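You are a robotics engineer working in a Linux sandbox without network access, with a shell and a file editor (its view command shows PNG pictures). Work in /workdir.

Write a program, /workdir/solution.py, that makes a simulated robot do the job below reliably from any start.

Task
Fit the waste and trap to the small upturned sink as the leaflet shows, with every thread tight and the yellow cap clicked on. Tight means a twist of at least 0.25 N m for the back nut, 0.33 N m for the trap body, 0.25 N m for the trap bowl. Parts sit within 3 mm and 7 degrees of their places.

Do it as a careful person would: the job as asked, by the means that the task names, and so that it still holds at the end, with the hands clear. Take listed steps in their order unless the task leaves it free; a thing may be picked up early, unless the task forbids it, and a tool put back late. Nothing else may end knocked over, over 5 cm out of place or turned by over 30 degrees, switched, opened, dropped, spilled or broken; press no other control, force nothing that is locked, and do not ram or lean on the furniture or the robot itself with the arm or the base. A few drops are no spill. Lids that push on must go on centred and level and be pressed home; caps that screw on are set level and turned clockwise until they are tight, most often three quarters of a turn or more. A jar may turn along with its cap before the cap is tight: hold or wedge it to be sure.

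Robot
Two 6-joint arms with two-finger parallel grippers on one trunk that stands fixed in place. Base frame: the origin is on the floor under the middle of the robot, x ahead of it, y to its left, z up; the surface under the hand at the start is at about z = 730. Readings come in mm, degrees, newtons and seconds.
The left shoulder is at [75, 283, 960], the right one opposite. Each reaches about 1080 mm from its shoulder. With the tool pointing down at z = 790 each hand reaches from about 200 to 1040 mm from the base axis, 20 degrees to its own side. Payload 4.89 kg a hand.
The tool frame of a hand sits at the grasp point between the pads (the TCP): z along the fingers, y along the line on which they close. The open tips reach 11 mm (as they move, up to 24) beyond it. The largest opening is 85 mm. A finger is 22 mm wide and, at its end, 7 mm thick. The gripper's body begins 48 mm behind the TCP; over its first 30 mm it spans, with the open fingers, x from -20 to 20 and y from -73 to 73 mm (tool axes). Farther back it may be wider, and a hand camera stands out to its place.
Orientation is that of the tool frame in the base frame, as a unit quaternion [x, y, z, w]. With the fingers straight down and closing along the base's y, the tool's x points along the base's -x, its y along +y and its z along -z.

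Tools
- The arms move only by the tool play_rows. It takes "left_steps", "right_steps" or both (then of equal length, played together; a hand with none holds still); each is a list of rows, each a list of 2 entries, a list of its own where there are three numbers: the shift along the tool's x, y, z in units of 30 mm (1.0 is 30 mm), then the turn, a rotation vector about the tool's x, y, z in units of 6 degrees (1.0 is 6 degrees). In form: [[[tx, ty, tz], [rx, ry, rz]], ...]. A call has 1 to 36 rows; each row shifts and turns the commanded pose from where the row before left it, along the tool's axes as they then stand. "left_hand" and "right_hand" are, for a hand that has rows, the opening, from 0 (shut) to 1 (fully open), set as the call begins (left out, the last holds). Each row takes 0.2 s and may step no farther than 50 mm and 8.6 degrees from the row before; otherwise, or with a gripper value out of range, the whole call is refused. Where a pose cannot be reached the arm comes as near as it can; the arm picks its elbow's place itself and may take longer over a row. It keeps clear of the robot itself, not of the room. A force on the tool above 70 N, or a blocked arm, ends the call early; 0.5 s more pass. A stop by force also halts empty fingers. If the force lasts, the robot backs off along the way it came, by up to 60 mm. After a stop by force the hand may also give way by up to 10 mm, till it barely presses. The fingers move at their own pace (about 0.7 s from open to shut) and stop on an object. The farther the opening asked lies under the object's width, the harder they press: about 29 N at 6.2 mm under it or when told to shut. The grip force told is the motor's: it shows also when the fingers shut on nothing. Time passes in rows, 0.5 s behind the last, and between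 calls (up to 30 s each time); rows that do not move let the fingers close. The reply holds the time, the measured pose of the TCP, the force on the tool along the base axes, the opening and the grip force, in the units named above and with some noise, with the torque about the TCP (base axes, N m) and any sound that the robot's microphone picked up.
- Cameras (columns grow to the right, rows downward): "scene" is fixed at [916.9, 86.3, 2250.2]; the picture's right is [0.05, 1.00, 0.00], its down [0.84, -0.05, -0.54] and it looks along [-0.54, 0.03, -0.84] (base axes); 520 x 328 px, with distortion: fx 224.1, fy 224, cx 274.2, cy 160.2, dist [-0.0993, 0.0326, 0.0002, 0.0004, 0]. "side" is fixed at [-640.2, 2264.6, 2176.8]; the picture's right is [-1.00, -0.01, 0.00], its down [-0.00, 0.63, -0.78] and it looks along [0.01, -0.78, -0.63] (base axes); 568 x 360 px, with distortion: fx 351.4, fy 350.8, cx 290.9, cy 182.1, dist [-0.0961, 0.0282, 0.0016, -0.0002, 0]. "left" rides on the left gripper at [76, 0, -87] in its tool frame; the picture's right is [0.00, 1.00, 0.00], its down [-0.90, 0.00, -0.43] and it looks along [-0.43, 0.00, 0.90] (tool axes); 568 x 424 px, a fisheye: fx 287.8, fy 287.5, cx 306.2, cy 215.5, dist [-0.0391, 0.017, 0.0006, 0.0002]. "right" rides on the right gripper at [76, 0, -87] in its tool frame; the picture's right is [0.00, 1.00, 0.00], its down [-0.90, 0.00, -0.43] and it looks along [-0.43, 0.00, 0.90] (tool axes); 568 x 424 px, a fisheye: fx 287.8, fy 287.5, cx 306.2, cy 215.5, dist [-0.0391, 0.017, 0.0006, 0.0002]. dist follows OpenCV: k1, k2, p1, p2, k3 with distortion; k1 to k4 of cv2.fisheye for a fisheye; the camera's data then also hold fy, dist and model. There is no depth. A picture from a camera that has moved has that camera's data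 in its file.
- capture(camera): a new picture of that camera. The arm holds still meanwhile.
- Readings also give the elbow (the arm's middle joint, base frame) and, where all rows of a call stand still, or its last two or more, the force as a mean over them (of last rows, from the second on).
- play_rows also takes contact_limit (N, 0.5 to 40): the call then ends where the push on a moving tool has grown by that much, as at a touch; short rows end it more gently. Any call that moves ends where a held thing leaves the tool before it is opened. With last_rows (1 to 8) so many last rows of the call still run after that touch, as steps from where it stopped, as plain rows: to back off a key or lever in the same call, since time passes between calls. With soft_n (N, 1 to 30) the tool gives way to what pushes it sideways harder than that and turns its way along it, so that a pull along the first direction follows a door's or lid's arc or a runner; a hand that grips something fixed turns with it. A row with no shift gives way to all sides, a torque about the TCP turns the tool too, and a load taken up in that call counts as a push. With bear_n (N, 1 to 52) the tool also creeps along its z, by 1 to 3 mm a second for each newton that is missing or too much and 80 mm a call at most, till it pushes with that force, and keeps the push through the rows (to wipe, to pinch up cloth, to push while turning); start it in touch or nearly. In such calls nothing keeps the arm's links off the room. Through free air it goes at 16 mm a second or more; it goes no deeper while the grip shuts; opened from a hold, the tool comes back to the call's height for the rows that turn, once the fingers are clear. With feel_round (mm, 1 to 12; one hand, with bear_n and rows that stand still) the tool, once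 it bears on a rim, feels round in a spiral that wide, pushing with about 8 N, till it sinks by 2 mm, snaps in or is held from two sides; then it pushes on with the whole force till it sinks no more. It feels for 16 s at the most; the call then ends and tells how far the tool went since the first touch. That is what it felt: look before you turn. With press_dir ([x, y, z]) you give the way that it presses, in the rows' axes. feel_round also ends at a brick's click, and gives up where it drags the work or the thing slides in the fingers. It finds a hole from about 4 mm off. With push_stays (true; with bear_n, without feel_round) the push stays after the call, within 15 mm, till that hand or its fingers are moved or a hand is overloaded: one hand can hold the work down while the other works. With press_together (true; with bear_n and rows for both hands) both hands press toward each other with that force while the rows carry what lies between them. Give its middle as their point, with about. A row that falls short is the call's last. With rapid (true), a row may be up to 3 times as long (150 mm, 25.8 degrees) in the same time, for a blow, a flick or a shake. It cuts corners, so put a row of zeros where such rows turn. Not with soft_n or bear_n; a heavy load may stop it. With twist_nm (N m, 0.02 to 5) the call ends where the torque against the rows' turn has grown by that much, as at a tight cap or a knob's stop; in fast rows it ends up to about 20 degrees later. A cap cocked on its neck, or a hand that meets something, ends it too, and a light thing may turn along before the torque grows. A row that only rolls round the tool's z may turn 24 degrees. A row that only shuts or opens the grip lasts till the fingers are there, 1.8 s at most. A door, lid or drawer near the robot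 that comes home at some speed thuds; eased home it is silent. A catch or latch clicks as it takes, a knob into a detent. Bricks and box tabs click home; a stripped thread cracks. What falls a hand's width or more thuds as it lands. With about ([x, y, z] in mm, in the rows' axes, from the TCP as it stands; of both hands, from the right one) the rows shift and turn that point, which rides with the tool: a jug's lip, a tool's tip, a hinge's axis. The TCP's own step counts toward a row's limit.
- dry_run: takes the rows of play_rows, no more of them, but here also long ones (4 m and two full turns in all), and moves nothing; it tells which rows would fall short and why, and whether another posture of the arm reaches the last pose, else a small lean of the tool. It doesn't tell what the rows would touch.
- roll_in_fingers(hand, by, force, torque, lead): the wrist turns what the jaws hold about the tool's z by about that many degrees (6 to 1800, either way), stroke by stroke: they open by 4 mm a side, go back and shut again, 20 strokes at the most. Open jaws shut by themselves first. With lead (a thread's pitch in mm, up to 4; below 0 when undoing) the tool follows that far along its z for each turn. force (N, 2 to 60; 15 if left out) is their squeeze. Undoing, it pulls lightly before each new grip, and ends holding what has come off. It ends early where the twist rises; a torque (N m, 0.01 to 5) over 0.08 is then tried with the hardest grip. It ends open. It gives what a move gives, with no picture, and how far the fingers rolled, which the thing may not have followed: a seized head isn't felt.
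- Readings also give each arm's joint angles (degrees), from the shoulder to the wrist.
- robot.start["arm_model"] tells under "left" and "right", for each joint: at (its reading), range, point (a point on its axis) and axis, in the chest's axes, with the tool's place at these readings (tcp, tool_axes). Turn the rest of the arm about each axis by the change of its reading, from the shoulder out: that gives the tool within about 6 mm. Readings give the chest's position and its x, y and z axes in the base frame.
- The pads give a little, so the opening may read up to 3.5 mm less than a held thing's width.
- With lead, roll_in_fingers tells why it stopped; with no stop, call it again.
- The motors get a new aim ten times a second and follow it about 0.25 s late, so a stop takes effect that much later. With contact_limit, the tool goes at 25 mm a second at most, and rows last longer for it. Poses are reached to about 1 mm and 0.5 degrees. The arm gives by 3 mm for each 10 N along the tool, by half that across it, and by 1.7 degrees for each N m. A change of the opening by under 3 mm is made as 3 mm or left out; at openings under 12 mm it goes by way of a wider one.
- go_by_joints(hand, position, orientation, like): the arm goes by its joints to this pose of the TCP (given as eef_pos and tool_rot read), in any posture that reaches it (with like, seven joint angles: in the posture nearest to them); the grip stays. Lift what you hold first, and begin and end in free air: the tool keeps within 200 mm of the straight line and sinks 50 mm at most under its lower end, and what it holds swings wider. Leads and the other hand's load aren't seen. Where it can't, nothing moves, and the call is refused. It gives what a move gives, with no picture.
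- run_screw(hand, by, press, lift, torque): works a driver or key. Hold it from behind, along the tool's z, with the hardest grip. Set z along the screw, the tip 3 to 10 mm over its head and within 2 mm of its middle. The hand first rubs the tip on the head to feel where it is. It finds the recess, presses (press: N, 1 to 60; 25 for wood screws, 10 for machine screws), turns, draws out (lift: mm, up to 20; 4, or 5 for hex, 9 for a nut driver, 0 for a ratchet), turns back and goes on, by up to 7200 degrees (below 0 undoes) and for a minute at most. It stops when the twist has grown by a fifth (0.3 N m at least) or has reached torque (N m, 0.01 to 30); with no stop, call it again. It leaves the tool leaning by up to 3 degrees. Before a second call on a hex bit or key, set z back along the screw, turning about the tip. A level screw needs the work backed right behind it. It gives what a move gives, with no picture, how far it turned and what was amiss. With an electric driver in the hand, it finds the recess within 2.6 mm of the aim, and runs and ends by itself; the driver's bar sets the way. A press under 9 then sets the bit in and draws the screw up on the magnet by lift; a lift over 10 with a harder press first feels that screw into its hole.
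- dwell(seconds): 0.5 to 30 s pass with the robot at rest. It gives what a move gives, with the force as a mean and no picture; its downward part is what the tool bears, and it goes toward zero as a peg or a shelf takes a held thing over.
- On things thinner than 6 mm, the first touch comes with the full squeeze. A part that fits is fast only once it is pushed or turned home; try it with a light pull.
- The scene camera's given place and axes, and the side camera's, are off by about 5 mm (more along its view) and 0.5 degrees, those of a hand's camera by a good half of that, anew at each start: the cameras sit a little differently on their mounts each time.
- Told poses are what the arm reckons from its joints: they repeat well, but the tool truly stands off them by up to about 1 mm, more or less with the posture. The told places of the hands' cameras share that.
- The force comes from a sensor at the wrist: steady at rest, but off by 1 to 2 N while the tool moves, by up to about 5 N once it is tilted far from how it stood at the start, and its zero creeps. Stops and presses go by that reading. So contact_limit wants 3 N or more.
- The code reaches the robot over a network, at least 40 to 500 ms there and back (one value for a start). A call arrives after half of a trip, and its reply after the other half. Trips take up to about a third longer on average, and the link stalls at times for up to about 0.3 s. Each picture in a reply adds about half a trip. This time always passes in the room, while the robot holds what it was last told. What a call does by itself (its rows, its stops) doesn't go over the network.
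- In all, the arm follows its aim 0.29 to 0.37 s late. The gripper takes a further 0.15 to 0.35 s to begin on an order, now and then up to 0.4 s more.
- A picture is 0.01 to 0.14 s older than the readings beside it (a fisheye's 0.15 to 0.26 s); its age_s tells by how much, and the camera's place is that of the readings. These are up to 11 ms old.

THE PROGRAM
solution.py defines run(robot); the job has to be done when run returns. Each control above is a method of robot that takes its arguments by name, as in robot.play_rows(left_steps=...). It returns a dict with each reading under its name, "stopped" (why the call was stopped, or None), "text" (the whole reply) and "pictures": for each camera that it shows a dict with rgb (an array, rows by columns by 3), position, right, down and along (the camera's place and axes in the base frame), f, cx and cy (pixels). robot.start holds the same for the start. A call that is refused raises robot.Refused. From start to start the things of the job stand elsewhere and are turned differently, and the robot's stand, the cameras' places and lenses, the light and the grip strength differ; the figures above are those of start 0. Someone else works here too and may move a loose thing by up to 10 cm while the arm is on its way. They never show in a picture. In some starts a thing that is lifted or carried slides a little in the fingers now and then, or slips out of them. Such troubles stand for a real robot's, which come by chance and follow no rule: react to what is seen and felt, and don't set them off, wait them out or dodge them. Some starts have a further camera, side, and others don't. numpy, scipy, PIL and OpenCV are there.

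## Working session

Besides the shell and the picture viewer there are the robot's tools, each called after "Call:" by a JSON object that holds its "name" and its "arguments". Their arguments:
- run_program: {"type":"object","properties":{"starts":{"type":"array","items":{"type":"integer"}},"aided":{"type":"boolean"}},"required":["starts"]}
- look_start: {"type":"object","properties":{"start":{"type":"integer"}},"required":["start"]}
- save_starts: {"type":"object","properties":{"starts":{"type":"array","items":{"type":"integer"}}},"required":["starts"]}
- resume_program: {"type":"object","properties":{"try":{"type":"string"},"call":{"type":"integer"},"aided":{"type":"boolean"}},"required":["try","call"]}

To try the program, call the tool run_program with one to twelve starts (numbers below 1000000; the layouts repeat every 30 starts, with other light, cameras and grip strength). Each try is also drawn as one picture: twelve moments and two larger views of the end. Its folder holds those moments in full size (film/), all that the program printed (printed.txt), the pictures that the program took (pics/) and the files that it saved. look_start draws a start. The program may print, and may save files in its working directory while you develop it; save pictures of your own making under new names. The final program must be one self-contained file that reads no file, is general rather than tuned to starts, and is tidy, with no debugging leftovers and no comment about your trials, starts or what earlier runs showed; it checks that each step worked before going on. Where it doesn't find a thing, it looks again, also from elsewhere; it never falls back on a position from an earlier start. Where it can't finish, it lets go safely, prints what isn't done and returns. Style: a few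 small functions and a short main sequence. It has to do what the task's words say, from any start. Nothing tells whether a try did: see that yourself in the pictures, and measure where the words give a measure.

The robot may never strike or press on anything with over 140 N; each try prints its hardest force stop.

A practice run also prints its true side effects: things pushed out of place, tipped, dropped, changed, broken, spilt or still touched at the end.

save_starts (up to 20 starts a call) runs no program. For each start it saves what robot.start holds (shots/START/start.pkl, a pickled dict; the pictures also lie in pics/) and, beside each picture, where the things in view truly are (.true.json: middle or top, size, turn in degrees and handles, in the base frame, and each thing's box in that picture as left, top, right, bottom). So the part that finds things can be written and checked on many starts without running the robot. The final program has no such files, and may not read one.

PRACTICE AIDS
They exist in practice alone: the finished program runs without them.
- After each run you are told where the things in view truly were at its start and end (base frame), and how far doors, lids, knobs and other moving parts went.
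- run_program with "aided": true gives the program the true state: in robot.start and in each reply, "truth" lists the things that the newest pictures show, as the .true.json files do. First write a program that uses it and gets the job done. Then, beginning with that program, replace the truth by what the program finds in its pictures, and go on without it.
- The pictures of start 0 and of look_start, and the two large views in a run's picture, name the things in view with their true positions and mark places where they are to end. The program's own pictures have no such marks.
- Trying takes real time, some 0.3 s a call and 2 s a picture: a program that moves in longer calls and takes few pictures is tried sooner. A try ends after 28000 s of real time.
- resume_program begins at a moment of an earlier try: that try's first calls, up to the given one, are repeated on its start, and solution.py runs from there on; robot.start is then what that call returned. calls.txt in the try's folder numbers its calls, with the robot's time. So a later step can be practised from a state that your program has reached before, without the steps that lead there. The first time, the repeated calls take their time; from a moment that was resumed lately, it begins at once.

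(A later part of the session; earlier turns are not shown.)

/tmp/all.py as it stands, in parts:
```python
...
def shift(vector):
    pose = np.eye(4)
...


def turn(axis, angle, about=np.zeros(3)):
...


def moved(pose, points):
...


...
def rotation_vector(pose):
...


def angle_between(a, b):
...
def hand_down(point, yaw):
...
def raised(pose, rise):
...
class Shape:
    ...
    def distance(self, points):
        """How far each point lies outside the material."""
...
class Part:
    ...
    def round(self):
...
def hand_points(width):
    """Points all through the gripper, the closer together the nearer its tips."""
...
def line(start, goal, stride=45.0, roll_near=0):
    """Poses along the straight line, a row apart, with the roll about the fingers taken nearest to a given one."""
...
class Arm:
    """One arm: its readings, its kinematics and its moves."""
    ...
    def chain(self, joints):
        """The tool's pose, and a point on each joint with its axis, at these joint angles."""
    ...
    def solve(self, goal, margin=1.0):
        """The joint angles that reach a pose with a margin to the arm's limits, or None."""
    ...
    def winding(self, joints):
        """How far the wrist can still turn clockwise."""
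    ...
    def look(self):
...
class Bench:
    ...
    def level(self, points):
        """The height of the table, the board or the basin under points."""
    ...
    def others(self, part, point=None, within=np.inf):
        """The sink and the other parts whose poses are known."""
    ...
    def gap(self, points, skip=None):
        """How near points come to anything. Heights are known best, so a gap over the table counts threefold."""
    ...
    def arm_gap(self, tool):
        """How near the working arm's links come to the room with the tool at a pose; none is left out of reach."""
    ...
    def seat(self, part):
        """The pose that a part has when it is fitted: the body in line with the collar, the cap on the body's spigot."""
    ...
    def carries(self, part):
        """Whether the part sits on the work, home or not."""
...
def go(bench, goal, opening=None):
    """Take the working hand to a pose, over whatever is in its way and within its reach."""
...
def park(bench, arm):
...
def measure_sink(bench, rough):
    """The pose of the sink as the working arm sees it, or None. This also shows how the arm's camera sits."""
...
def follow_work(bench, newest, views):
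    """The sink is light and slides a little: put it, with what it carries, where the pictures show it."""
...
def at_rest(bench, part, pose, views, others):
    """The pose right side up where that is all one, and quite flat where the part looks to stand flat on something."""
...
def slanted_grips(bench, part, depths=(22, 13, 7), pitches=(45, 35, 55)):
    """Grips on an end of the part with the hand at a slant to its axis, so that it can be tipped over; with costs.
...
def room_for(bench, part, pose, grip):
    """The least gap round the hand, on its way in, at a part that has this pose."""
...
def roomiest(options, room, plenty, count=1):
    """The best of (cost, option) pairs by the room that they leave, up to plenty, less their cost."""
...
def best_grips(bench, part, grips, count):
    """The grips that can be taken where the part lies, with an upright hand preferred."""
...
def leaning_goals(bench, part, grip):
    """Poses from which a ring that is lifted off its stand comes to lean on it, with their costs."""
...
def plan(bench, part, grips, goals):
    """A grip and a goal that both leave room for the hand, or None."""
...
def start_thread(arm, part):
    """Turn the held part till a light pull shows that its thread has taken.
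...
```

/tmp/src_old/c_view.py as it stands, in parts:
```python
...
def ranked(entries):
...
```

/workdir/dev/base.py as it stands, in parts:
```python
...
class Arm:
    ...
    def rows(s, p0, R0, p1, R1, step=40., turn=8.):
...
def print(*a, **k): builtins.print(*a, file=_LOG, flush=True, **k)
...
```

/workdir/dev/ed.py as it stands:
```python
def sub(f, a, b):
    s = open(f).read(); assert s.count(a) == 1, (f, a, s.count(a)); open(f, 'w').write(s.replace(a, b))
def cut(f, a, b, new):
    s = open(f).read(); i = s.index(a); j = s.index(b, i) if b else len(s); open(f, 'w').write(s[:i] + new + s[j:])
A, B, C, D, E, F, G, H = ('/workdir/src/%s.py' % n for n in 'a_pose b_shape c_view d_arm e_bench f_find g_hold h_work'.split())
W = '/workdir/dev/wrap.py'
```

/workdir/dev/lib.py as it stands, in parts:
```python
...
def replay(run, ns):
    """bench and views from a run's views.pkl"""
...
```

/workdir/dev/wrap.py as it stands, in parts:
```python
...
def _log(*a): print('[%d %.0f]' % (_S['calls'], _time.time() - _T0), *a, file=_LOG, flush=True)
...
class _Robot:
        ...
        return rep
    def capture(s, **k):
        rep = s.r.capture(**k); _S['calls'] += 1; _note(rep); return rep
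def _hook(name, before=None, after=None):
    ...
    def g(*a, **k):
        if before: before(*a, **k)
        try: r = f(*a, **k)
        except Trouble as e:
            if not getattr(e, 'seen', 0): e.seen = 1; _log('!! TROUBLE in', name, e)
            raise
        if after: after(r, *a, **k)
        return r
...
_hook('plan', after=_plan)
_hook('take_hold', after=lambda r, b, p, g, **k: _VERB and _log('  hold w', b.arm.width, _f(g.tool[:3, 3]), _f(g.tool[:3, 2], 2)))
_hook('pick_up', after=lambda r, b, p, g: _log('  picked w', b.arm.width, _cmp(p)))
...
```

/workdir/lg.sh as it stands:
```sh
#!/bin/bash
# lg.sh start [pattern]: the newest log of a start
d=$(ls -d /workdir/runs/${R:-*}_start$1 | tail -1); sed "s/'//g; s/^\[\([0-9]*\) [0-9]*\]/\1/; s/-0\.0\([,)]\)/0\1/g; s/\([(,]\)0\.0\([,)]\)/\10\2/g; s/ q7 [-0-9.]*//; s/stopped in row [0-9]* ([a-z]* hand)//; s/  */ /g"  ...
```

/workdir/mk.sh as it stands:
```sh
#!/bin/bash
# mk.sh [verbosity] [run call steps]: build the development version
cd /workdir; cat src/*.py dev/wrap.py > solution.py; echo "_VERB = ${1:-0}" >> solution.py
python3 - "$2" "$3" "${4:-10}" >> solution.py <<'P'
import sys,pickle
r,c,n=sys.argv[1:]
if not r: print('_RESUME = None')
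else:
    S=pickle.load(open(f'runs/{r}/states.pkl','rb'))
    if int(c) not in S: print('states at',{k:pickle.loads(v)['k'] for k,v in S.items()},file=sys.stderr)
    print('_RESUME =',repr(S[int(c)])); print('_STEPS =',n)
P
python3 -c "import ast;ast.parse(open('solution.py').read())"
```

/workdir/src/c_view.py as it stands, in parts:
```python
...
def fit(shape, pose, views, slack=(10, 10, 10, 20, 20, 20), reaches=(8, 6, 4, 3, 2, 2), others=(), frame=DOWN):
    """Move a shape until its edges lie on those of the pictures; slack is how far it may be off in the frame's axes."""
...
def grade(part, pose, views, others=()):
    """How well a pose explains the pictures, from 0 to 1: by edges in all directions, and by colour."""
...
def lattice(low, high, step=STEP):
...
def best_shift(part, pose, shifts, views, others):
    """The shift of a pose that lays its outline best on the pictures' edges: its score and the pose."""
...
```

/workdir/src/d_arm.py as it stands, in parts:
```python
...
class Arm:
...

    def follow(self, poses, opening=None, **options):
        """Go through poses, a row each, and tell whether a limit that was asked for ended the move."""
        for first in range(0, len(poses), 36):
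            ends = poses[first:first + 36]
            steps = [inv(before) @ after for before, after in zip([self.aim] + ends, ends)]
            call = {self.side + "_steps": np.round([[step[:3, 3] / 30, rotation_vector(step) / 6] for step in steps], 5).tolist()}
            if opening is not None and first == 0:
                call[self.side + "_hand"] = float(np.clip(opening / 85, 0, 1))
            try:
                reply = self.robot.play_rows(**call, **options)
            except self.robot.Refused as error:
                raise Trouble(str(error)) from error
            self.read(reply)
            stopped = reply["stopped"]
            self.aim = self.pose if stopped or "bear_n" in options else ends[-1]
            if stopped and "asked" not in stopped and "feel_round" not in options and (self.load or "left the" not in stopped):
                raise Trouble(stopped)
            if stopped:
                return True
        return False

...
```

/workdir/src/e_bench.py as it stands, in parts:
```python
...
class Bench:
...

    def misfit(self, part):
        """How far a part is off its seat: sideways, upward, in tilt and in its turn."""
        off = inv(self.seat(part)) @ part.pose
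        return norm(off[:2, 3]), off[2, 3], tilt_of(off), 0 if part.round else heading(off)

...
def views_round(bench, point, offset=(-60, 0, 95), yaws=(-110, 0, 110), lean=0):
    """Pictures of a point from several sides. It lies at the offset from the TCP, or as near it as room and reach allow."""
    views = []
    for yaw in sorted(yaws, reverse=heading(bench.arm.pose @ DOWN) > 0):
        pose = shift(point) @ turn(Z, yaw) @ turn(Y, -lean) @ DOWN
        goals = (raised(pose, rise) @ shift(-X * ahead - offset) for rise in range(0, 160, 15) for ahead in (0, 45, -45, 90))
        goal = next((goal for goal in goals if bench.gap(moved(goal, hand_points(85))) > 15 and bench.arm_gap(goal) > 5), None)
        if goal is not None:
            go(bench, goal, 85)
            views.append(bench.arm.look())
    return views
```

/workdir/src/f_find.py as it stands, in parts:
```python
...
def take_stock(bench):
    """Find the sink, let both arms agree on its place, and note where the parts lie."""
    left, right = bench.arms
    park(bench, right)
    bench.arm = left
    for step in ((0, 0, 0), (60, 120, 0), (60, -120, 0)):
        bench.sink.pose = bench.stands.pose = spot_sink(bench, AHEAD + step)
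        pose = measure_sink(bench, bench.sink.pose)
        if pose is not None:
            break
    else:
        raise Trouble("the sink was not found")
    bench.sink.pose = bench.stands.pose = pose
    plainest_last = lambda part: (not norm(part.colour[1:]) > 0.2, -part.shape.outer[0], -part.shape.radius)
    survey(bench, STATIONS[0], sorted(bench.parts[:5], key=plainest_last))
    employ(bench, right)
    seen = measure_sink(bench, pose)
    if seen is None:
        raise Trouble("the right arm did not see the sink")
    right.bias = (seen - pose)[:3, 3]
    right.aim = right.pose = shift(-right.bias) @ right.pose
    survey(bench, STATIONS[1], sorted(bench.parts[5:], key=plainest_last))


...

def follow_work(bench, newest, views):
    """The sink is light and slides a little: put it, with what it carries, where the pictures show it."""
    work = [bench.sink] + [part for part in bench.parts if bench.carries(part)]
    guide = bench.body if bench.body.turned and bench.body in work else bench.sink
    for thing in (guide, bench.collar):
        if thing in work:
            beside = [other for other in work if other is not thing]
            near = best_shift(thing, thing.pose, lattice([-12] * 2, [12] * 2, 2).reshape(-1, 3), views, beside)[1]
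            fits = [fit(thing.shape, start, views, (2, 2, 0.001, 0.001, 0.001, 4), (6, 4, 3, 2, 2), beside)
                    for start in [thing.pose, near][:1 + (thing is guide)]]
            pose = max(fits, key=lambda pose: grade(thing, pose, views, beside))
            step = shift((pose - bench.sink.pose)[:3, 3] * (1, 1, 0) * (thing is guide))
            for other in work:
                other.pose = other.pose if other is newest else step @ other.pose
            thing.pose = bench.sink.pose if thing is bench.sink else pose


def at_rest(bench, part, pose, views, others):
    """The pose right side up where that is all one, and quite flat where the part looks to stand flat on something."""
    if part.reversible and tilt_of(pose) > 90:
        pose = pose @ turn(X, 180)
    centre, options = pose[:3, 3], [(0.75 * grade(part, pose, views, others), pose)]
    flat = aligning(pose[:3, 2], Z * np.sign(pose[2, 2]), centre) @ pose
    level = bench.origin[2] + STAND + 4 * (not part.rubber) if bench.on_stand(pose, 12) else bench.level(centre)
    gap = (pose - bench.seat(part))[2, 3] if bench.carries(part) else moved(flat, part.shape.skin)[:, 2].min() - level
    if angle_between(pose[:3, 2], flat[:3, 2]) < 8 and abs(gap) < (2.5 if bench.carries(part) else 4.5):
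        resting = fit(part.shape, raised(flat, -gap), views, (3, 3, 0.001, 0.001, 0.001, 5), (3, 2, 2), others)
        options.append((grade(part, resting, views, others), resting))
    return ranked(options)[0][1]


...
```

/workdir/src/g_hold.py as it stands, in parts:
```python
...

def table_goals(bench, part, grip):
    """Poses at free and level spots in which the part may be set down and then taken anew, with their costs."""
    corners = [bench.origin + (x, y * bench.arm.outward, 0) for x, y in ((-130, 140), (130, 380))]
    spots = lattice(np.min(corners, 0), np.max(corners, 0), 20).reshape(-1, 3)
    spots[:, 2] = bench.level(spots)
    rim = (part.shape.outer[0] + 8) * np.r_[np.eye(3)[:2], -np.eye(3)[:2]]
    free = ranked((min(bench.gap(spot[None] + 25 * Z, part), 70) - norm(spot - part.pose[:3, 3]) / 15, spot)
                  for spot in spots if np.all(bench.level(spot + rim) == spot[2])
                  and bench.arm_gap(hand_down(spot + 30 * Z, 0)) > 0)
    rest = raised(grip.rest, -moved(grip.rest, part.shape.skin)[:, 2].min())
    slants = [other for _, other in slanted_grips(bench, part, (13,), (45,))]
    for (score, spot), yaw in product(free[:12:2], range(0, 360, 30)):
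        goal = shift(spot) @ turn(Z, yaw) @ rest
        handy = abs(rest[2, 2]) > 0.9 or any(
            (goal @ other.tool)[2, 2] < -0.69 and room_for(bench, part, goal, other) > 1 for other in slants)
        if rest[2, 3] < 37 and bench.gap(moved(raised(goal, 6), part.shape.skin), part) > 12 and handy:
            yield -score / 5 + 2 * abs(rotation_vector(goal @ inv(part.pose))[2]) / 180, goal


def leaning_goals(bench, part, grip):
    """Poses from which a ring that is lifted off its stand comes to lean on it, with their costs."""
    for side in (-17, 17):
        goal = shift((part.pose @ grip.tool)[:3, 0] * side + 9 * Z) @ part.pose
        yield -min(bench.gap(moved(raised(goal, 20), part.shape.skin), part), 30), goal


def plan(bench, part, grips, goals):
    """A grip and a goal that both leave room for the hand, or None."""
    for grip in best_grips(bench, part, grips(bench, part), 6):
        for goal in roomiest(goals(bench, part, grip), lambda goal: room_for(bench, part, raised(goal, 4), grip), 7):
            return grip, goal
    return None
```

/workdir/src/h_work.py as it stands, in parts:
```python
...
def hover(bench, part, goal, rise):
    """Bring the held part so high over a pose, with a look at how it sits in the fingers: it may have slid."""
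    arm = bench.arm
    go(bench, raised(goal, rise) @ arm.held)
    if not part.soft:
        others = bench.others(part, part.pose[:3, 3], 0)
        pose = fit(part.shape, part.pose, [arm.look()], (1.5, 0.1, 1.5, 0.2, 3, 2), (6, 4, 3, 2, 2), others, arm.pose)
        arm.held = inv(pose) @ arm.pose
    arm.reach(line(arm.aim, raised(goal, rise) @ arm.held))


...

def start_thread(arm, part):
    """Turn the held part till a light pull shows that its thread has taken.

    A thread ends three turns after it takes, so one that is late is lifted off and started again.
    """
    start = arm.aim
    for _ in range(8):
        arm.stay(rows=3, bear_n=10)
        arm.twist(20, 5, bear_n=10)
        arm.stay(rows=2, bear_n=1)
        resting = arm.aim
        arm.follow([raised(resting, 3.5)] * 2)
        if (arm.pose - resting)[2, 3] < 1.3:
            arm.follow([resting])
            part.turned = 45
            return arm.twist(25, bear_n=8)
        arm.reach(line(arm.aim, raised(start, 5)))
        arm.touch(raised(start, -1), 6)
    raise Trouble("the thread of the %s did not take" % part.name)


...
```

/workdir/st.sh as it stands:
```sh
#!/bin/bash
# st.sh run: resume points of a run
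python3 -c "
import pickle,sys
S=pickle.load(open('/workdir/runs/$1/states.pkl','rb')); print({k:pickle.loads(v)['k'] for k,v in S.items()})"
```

```bash
cd /workdir; for s in 17 23 28; do echo "-- $s"; grep -h -A0 'SHORT' runs/060_start$s/log.txt | cut -c1-190 | sed 's/qgoal.*//' | head -3; done; echo; ./lg.sh 28 | grep -v 'work moved' | sed -n '/DONE dip tube/,$p' | sed -n '/examine trap bowl/,$p' | sed 's/err([^)]*)//' | grep -v 'bears\|SHORT\|^ ' | head -24 | cut -c1-130
```

```text
-- 17
[16 17]   SHORT left from q (33,21,0,106,154,77,-24) at q (48,38,0,68,98,117,103) (512,-124,959) goal (512,-126,959) rot (-1,-2,-6) 
-- 23
[276 738]   SHORT left from q (4,-24,0,112,88,90,4) at q (69,53,0,60,86,125,144) (315,-233,845) goal (310,-290,815) rot (1,-5,-8) 
--
[287 779]   SHORT left from q (4,-24,0,112,88,90,4) at q (69,54,0,58,85,125,-18) (314,-237,843) goal (310,-290,815) rot (-2,4,10) 
-- 28
[657 1304]   SHORT right from q (42,32,0,66,98,90,152) at q (52,37,0,66,89,121,131) (475,127,985) goal (465,115,888) rot (-2,-14,-15) 
--
[704 1361]   SHORT right from q (42,32,0,66,98,90,152) at q (52,46,0,52,69,123,140) (476,125,975) goal (473,120,888) rot (-0,-6,-4) 

494 examine trap bowl v123 0.65 (-29.7,-186.7,-118.0) t0  tt0 
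494 plan seat_goals open 70 room 8.4 tilt 0 yaw -0 -> (0,2,75) tilt 0 yaw -165 room 8.4
500 picked w 55.6 (-30.4,-187.5,-92.6) t0  tt0
503 in hand v125 w 55.6 slid (0.5,0,0.3) (0,-3.1,0) (0.5,2.7,115.9) t0  tt3
507 mouth (0,0.0)
509 {bear_n: 8, feel_round: 4} 2 (-5.2,-4.4,96.3) F (6.4,-2.8,7.7) Tz 0.01 w 55.6 
515 thread took after 6 calls
516 letting go (-6.7,-3.8,74.2) t1  tt0 w 55.6
524 examine trap bowl v128 0.64 (-5.5,-3.7,74.2) t0  tt0 
524 plan seat_goals open 70 room 8.4 tilt 0 yaw -0 -> (0,2,75) tilt 0 yaw -165 room 8.4
530 picked w 55.6 (-5.2,-3.6,98.5) t0  tt0
533 in hand v130 w 55.6 slid (-0.4,0,-0.3) (0,-1.4,0) (0.8,2.0,115.8) t0  tt1
537 mouth (0,0.0)
586 !! TROUBLE in start_thread the thread of the trap bowl did not take
586 letting go (0.6,2.2,74.0) t0  tt0 w 55.6
595 examine trap bowl v133 0.66 (3.3,3.4,73.4) t0  tt0 mis(0.5,4.4,0.2,0)
624 screwed True total 1154 [0.08, 0.07, 0.09, -0.11, 0.34, 0.41, 0.5] Tz 0.50 (2.2,5.5,67.7) t0  tt0
630 examine trap bowl v136 0.66 (4.6,5.2,69.0) t0  tt0 mis(0.7,0,0,0.0)
630 == DONE trap bowl
636 examine yellow cap v139 0.68 (-34.2,-280.0,-133.0) t0  tt0 
636 plan seat_goals open 36 room 8.3 tilt 0 yaw 0 -> (7,63,49) tilt 0 yaw 58 room 2.7
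642 picked w 21.6 (-33.7,-280.3,-108.9) t1  tt0
645 in hand v141 w 21.6 slid (-0.1,0,-0.1) (0,0.8,0) (7.3,63.4,74.5) t0  tt1
648 letting go (6.7,62.4,47.8) t0  tt1 w 21.6
```

```bash
cd /workdir; ./lg.sh 19 | grep -v 'work moved' | sed -n '/examine lower washer/,/DONE lower/p' | head -7 | cut -c1-120;  ./lg.sh 19 | grep -v 'work moved' | sed -n '/DONE tail/,$p' | head -8 | cut -c1-130; ./lg.sh 23 | grep -v 'work moved' | sed -n '/DONE tail/,$p' | grep -v 'SHORT\|^ ' | head -9 | cut -c1-130
```

```text
79 examine lower washer v38 0.60 (-99.7,269.8,-130.5) t0 err(0.7,-0.2,1.0) tt0 
79 plan seat_goals none
79 plan table_goals open 71 room 3.4 tilt 45 yaw -30 -> (10,280,-140) tilt 45 yaw -60 room 7.8
85 picked w 57.8 (-99.7,269.4,-105.6) t0 err(0.7,-0.6,-1.1) tt2
88 in hand v40 w 57.4 slid (2.5,0,-0.2) (0,1.1,0.2) (10.1,280.2,-124.3) t0 err(0.5,-0.8,1.2) tt2
89 letting go (10.2,280.4,-138.5) t0 err(0.6,-0.6,1.0) tt1 w 57.4
97 examine lower washer v43 0.65 (9.7,281.1,-139.5) t0 err(0.1,0.2,1.0) tt0 
441 == DONE tail seal
448 examine trap body v129 0.55 (-149.2,-244.2,-112.7) t91 y-68 err(1.1,-0.7,2.9) tt90 ty-88 
448 plan seat_goals none
448 plan table_goals open 58 room 7.4 tilt 45 yaw 12 -> (-110,-240,-109) tilt 55 yaw 30 room 7.4
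452 !! TROUBLE in take_hold the fingers did not get to the trap body
454 SHORT right from q (62,20,0,154,169,135,52) at q (64,10,0,150,153,135,55) (222,-177,828) goal (222,-187,811) rot (-0,0,0) qgoa
 135.05671462 53.40440015] 2 time_s: 1055.1 chest axes: [[1.0, 0.0, 0.0], [0.0, 1.0, -0.0001], [0.0, 0.0001, 1.0]]
454 !! TROUBLE in let_go the right arm fell short
267 == DONE tail seal
274 examine trap body v77 0.60 (-130.2,-183.4,-112.2) t90 y6 err(0.6,0.7,2.4) tt90 ty-21 
274 plan seat_goals none
274 plan table_goals none
274 plan table_goals none
275 plan seat_goals none
275 plan table_goals open 58 room 7.1 tilt 47 yaw 75 -> (10,200,-109) tilt 45 yaw 90 room 7.5
276 !! TROUBLE in go the left arm fell short
285 examine trap body v80 0.58 (-130.1,-183.4,-112.3) t90 y7 err(0.6,0.6,2.3) tt90 ty-21 
```

```bash
cd /workdir; grep -h -i -m2 'would\|dry' runs/0[0-2]*/printed.txt | cut -c1-330 | awk '!s[substr($0,1,25)]++' | head -5; cd dev; cat > t30.py <<'E'
from lib import *
for r,n in (('060_start23',78),('060_start19',130)):
    b,views,truth=replay(r,[n]); p=b.body; b.arm=b.arms[1]; print(r,p.pose[:3,3],p.pose[:3,2])
    for grips in (slanted_grips,crosswise_grips):
      k=0
      for c,g in grips(b,p):
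        tool=p.pose@g.tool
        if tool[2,2]<-0.45 and abs(tool[2,1])<0.05 and g.opening-g.width<9 and p.shape.distance(moved(g.tool,hand_points(math.ceil(g.width)))).min()>-1.5 and k<5 and tool[0,0]<0.3:
            k+=1; q=b.arm.solve(tool,-9); hand=moved(tool,hand_points(round(g.opening)))
            print(' %s %.1f'%(grips.__name__[:5],c),tool[:3,2],'room %.1f gap %.1f'%(room_for(b,p,p.pose,g),b.gap(hand,p)),None if q is None else (q.round().astype(int),'off %.0f'%norm((b.arm.chain(q)[1][6]-b.arm.chain(q)[1][0])[:2])))
E
OMP_NUM_THREADS=1 python3 t30.py; ../st.sh 060_start19 | cut -c1-150
```

```text
{'stopped': None, 'text': 'left hand would fall short: row 1 (row 1: joint 3 at its end (1 is at the shoulder); short by 284.0 mm and 0.0 degrees; no clear posture reaches the last pose from here)', 'left hand would fall short': 'row 1 (row 1: joint 3 at its end (1 is at the shoulder); short by 284.0 mm and 0.0 degrees; no clear
060_start23 [ 339.78 -248.19  769.63] [-0.37 -0.93 -0.  ]
 slant 1.8 [ 0.26  0.66 -0.7 ] room -inf gap 0.8 None
 slant 1.8 [ 0.26  0.66 -0.7 ] room -inf gap 0.8 None
 slant 2.8 [ 0.3   0.76 -0.57] room -0.3 gap -0.3 None
 slant 2.8 [ 0.3   0.76 -0.57] room -0.3 gap -0.3 None
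 slant 2.8 [ 0.21  0.54 -0.82] room -inf gap 4.5 None
 cross 3.0 [ 0.  0. -1.] room 0.1 gap 26.7 (array([  2,   3,   0, 155, 158,  90, -67]), 'off 303')
 cross 4.5 [ 0.1   0.24 -0.96] room -inf gap 16.0 None
 cross 3.0 [ 0.  0. -1.] room 4.8 gap 41.3 (array([  7,   6,   0, 151, 157,  90,  29]), 'off 328')
 cross 3.0 [ 0.24 -0.09 -0.97] room -inf gap 51.2 (array([ 15,  11,   0, 157, 181,  99,  35]), 'off 306')
 cross 3.0 [ 0.47 -0.18 -0.87] room -inf gap 55.1 None
060_start19 [ 271.16 -209.21  769.83] [-1.   -0.04 -0.01]
 slant 1.8 [ 0.71  0.03 -0.7 ] room -inf gap 43.1 None
 slant 2.8 [ 0.82  0.03 -0.56] room -inf gap 27.5 None
 slant 2.8 [ 0.58  0.02 -0.81] room -inf gap 44.3 None
 slant 3.0 [ 0.71  0.03 -0.7 ] room -inf gap 42.9 None
 slant 4.0 [ 0.82  0.03 -0.56] room -inf gap 27.3 None
 cross 3.0 [ 0.01  0.   -1.  ] room -inf gap 57.9 (array([ 21,  -1,   0, 159, 159,  90,  18]), 'off 275')
 cross 4.5 [ 0.27  0.01 -0.96] room -inf gap 50.3 None
 cross 3.0 [ 0.01  0.   -1.  ] room 4.8 gap 76.4 (array([ 18,   2,   0, 156, 159,  90, -74]), 'off 297')
 cross 3.0 [ 0.01  0.   -1.  ] room 4.8 gap 76.4 (array([ 18,   2,   0, 156, 159,  90, 106]), 'off 297')
 cross 3.0 [ 0.02 -0.26 -0.97] room 4.8 gap 68.2 (array([ 30,   7,   0, 148, 149, 103, -61]), 'off 325')
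{72: 0, 91: 0, 105: 0, 119: 0, 133: 0, 147: 0, 161: 0, 175: 0, 189: 0, 212: 0, 247: 0, 253: 1, 276: 1, 282: 2, 304: 2, 310: 3, 328: 3, 357: 3, 412: 3,
```

```bash
cd /workdir/dev; python3 - <<'E'
from ed import *
sub(D,'''            steps = [inv(before) @ after for before, after in zip([self.aim] + ends, ends)]
            call = {self.side + "_steps": np.round([[step[:3, 3] / 30, rotation_vector(step) / 6] for step in steps], 5).tolist()}
''','''            call = self.rows(ends)
''')
sub(D,'''    def follow(self''','''    def rows(self, poses):
        steps = [inv(before) @ after for before, after in zip([self.aim] + poses, poses)]
        return {self.side + "_steps": np.round([[step[:3, 3] / 30, rotation_vector(step) / 6] for step in steps], 5).tolist()}

    def can_reach(self, goal):
        """Whether the robot, which also keeps clear of itself, would get down to a pose."""
        roll = self.winding(self.joints) - self.winding(self.solve(goal, 0))
        poses = line(self.aim, raised(goal, 50), roll_near=roll)[::-4][::-1] + [goal]
        return "last pose" not in self.robot.dry_run(**self.rows(poses))["text"]

    def follow(self''')
cut(G,'def plan(',None,'''def plan(bench, part, grips, goals):
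    """A grip and a goal that both leave room for the hand, or None."""
    for grip in best_grips(bench, part, grips(bench, part), 6):
        if bench.arm.can_reach(part.pose @ grip.tool):
            for goal in roomiest(goals(bench, part, grip), lambda goal: room_for(bench, part, raised(goal, 4), grip), 7, 3):
                if bench.arm.can_reach(raised(goal, 4) @ grip.tool):
                    return grip, goal
    return None
''')
cut(G,'def table_goals(','def leaning_goals(','''def free_spots(bench, part):
    """A few level spots, well apart, where there is room for a part and an upright hand; with their costs."""
    corners = [bench.origin + (x, y * bench.arm.outward, 0) for x, y in ((-130, 140), (130, 380))]
    spots = lattice(np.min(corners, 0), np.max(corners, 0), 20).reshape(-1, 3)
    spots[:, 2] = bench.level(spots)
    rim = (part.shape.outer[0] + 8) * np.r_[np.eye(3)[:2], -np.eye(3)[:2]]
    chosen = []
    for score, spot in ranked((min(bench.gap(spot[None] + 25 * Z, part), 70) - norm(spot - part.pose[:3, 3]) / 15, spot)
                              for spot in spots if np.all(bench.level(spot + rim) == spot[2])):
        apart = all(norm(spot - other) > 45 for _, other in chosen)
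        if len(chosen) < 7 and apart and bench.arm_gap(hand_down(spot + (-15, 0, 30), 0)) > 0:
            chosen.append((-score / 5, spot))
    return chosen


def table_goals(bench, part, grip):
    """Poses in which the part may be set down and then taken anew, with their costs."""
    rest = raised(grip.rest, -moved(grip.rest, part.shape.skin)[:, 2].min())
    slants = [other for _, other in slanted_grips(bench, part, (13,), (45,))]
    for (cost, spot), yaw in product(free_spots(bench, part) if rest[2, 3] < 37 else (), range(0, 360, 30)):
        goal = shift(spot) @ turn(Z, yaw) @ rest
        upright = (other for other in slants if (goal @ other.tool)[2, 2] < -0.69)
        if bench.gap(moved(raised(goal, 6), part.shape.skin), part) > 12 and (
                abs(rest[2, 2]) > 0.9 or any(room_for(bench, part, goal, other) > 1 for other in upright)):
            yield cost + 2 * abs(rotation_vector(goal @ inv(part.pose))[2]) / 180, goal


''')
sub(E,'''        if goal is not None:
            go(bench, goal, 85)
            views.append(bench.arm.look())
''','''        if goal is not None:
            with suppress(Trouble):
                go(bench, goal, 85)
            views.append(bench.arm.look())
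''')
sub(E,'''    def misfit(self''','''    def work(self):
        """The sink and what it carries."""
        return [self.sink] + [part for part in self.parts if self.carries(part)]

    def slide(self, things, way):
        for thing in things:
            thing.pose = shift(way * (1, 1, 0)) @ thing.pose

    def misfit(self''')
sub(F,'''        pose = measure_sink(bench, bench.sink.pose)
''','''        park(bench, right)
        bench.arm = left
        pose = measure_sink(bench, bench.sink.pose)
''')
cut(F,'def follow_work(','def at_rest(','''def follow_work(bench, newest, views):
    """The sink is light, and may slide or turn a little: put it, with what it carries, where the pictures show it."""
    work = bench.work()
    guide = bench.body if bench.body.turned and bench.body in work else bench.sink
    for thing in (guide, bench.collar):
        if thing in work:
            beside = [other for other in work if other is not thing]
            starts = [thing.pose]
            if thing is guide:
                starts.append(best_shift(thing, thing.pose, lattice([-12] * 2, [12] * 2, 2).reshape(-1, 3), views, beside)[1])
            if thing is (bench.collar if guide is bench.sink else guide):
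                starts += [thing.pose @ turn(Z, yaw) for yaw in (-28, -14, 14, 28)]
            fits = [fit(thing.shape, start, views, (2, 2, 0.001, 0.001, 0.001, 4), (6, 4, 3, 2, 2), beside) for start in starts]
            pose = max(fits, key=lambda pose: grade(thing, pose, views, beside) - angle_between(pose[:3, 0], thing.pose[:3, 0]) / 500)
            if thing is guide:
                bench.slide([other for other in work if other is not newest], (pose - bench.sink.pose)[:3, 3])
            if thing is not bench.sink:
                thing.pose = pose


''')
sub(H,'''        start_thread(arm, part)
''','''        start_thread(arm, part)
        bench.slide([thing for thing in bench.work() if thing is not part], (part.pose - bench.seat(part))[:3, 3])
''')
sub(H,'''        others = bench.others(part, part.pose[:3, 3], 0)
        pose = fit(part.shape, part.pose, [arm.look()], (1.5, 0.1, 1.5, 0.2, 3, 2), (6, 4, 3, 2, 2), others, arm.pose)
        arm.held = inv(pose) @ arm.pose
''','''        views, others = [arm.look()], [bench.sink]
        firm, swung = (fit(part.shape, part.pose, views, (1.5, 0.1, 1.5, 0.2, swing, 2), (6, 4, 3, 2, 2), others, arm.pose)
                       for swing in (0.3, 3))
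        pose = swung if grade(part, swung, views, others) > 1.1 * grade(part, firm, views, others) else firm
        arm.held = inv(pose) @ arm.pose
''')
sub(W,'''    def capture(s, **k):''','''    def dry_run(s, **k):
        rep = s.r.dry_run(**k); _S['calls'] += 1
        if 'short' in rep['text']: _log('  dry', len(list(k.values())[0]), rep['text'][:230])
        return rep
    def capture(s, **k):''')
sub(W,"_hook('take_hold', after","_hook('take_hold', before=lambda b, p, g, **k: _S.update(grip=g), after")
sub(W,"_log('!! TROUBLE in', name, e)","_log('!! TROUBLE in', name, e, 'w', _S['bench'].arm.width)")
E
sed -n '/^def grade/,/^def /p' ../src/c_view.py | head -16;  OMP_NUM_THREADS=1 python3 - <<'E'
from lib import *
import lib
lib.Arm.can_reach=lambda *a:True
for r,n in (('060_start23',78),):
    b,views,truth=replay(r,[n]); p=b.body; b.arm=b.arms[1]
    t0=time.time(); c=plan(b,p,crosswise_grips,table_goals); print(c and (c[1][:3,3]-b.origin,c[1][:3,2]),time.time()-t0)
E
cd ..; ./mk.sh 1 060_start19 91 1
```

```text
def grade(part, pose, views, others=()):
    """How well a pose explains the pictures, from 0 to 1: by edges in all directions, and by colour."""
    core, likes, shown, due = moved(pose, part.shape.core), [], 0, 12
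    for view in views:
        _, pixels, normals = view.outline(part.shape, pose, others)
        miss, clear = view.edges(pixels, normals, 3)
        shown += math.sqrt(abs(np.linalg.det(normals.T * (clear / (1 + miss ** 2)) @ normals)))
        due += math.sqrt(abs(np.linalg.det(normals.T @ normals)))
        pixels = view.project(core)
        likes += list(sample(view.likeness(part), pixels)[view.shows(core, pixels, others)])
    likes = sorted(likes)[len(likes) // 4:]
    return shown / due * math.sqrt(sum(likes) / (len(likes) + 2))


def resting_turns(part):
None 0.7816896438598633
```

Call:
{"name": "resume_program", "arguments": {"try": "runs/060_start19", "call": 91, "aided": true}}

```text
start 19: the program ran to its end; ended at 777 s after 274 calls; force stops 0; side effects: none; picture: runs/061_start19/film.png
truly, at the start (base frame, mm): rubber washer middle [320.0, 220.0, 751.0], turned -90.0 degrees; overflow collar middle [431.0, 220.0, 751.0], turned 0.0 degrees; rubber washer middle [320.0, 305.0, 751.0], turned -90.0 degrees; tail seal middle [556.0, 247.0, 745.0], turned -147.0 degrees; dip tube middle [473.0, -233.0, 775.0], turned 89.0 degrees; trap seal middle [520.0, -150.0, 751.0], turned -90.0 degrees; back nut middle [348.0, 394.0, 737.0], turned 143.0 degrees; trap body middle [269.0, -206.0, 766.0], turned -88.0 degrees; trap bowl middle [584.0, -241.0, 761.0], turned -167.0 degrees; blanking cap middle [538.0, -305.0, 739.0], turned 150.0 degrees; small upturned sink middle [420.0, 35.0, 811.0], turned -90.0 degrees; waste leaflet middle [753.0, 46.0, 863.0], turned -89.0 degrees; wooden parts board middle [420.0, 35.0, 742.0], turned -90.0 degrees
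truly, at the end (base frame, mm): rubber washer middle [320.0, 220.0, 751.0], turned -90.0 degrees; overflow collar middle [431.0, 220.0, 751.0], turned 0.0 degrees; rubber washer middle [434.0, 269.0, 753.0], turned -113.0 degrees; tail seal middle [556.0, 247.0, 745.0], turned -147.0 degrees; dip tube middle [473.0, -233.0, 775.0], turned 89.0 degrees; trap seal middle [520.0, -150.0, 751.0], turned -90.0 degrees; back nut middle [348.0, 394.0, 737.0], turned 143.0 degrees; trap body middle [269.0, -206.0, 766.0], turned -88.0 degrees; trap bowl middle [585.0, -241.0, 761.0], turned -167.0 degrees; blanking cap middle [538.0, -305.0, 739.0], turned 150.0 degrees
Not fitted: lower washer, overflow collar, upper washer, back nut, tail seal, trap body, dip tube, trap seal, trap bowl, yellow cap (the fingers missed the lower washer).
```

```bash
cd /workdir; ./lg.sh 19 | grep -v 'work moved' | head -14 | cut -c1-200; grep -n dry runs/061_start19/calls.txt | head -2; tail -1 runs/061_start19/calls.txt
```

```text
98 examine lower washer v3 0.65 (9.9,281.0,-139.5) t0 err(0.3,0,1.0) tt0 
100 plan seat_goals open 73 room 3.3 tilt 0 yaw 0 -> (0,0,-60) tilt 0 yaw -0 room 3.5
104 {contact_limit: 6} 9 (10.7,280.8,-122.4) F (-0.1,-0.2,-0.4) Tz 0.03 w 73.3 
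105 {bear_n: 3} 3 (10.8,280.9,-124.2) F (-0.4,0,4.0) Tz 0.03 w 62.3 
106 {} 1 (10.5,280.4,-121.4) F (0.7,0.3,-0.4) Tz 0.03 w 54.0 : the held t 
106 !! TROUBLE in take_hold the fingers missed the lower washer w 54.0
114 examine lower washer v7 0.65 (9.0,280.4,-139.5) t0 err(0.5,0.4,1.0) tt0 
116 plan seat_goals open 73 room 3.3 tilt 0 yaw -15 -> (0,0,-60) tilt 0 yaw -0 room 3.5
120 {contact_limit: 6} 9 (8.7,280.5,-121.8) F (0.7,0.6,1.0) Tz 0.05 w 73.3 
121 {bear_n: 3} 3 (8.9,280.7,-123.1) F (0.2,0.6,0.6) Tz 0.05 w 62.3 
122 !! TROUBLE in take_hold the fingers missed the lower washer w 54.0
130 examine lower washer v11 0.66 (8.6,280.4,-139.5) t0 err(0,0.4,1.0) tt0 
132 plan seat_goals open 73 room 3.3 tilt 0 yaw 15 -> (0,0,-60) tilt 0 yaw 0 room 3.5
136 {contact_limit: 6} 9 (8.6,281.3,-121.9) F (-0.3,-0.3,0) Tz 0.05 w 73.3 
99:99 276.6 s dry_run
100:100 276.9 s dry_run
365 777.1 s play_rows
```

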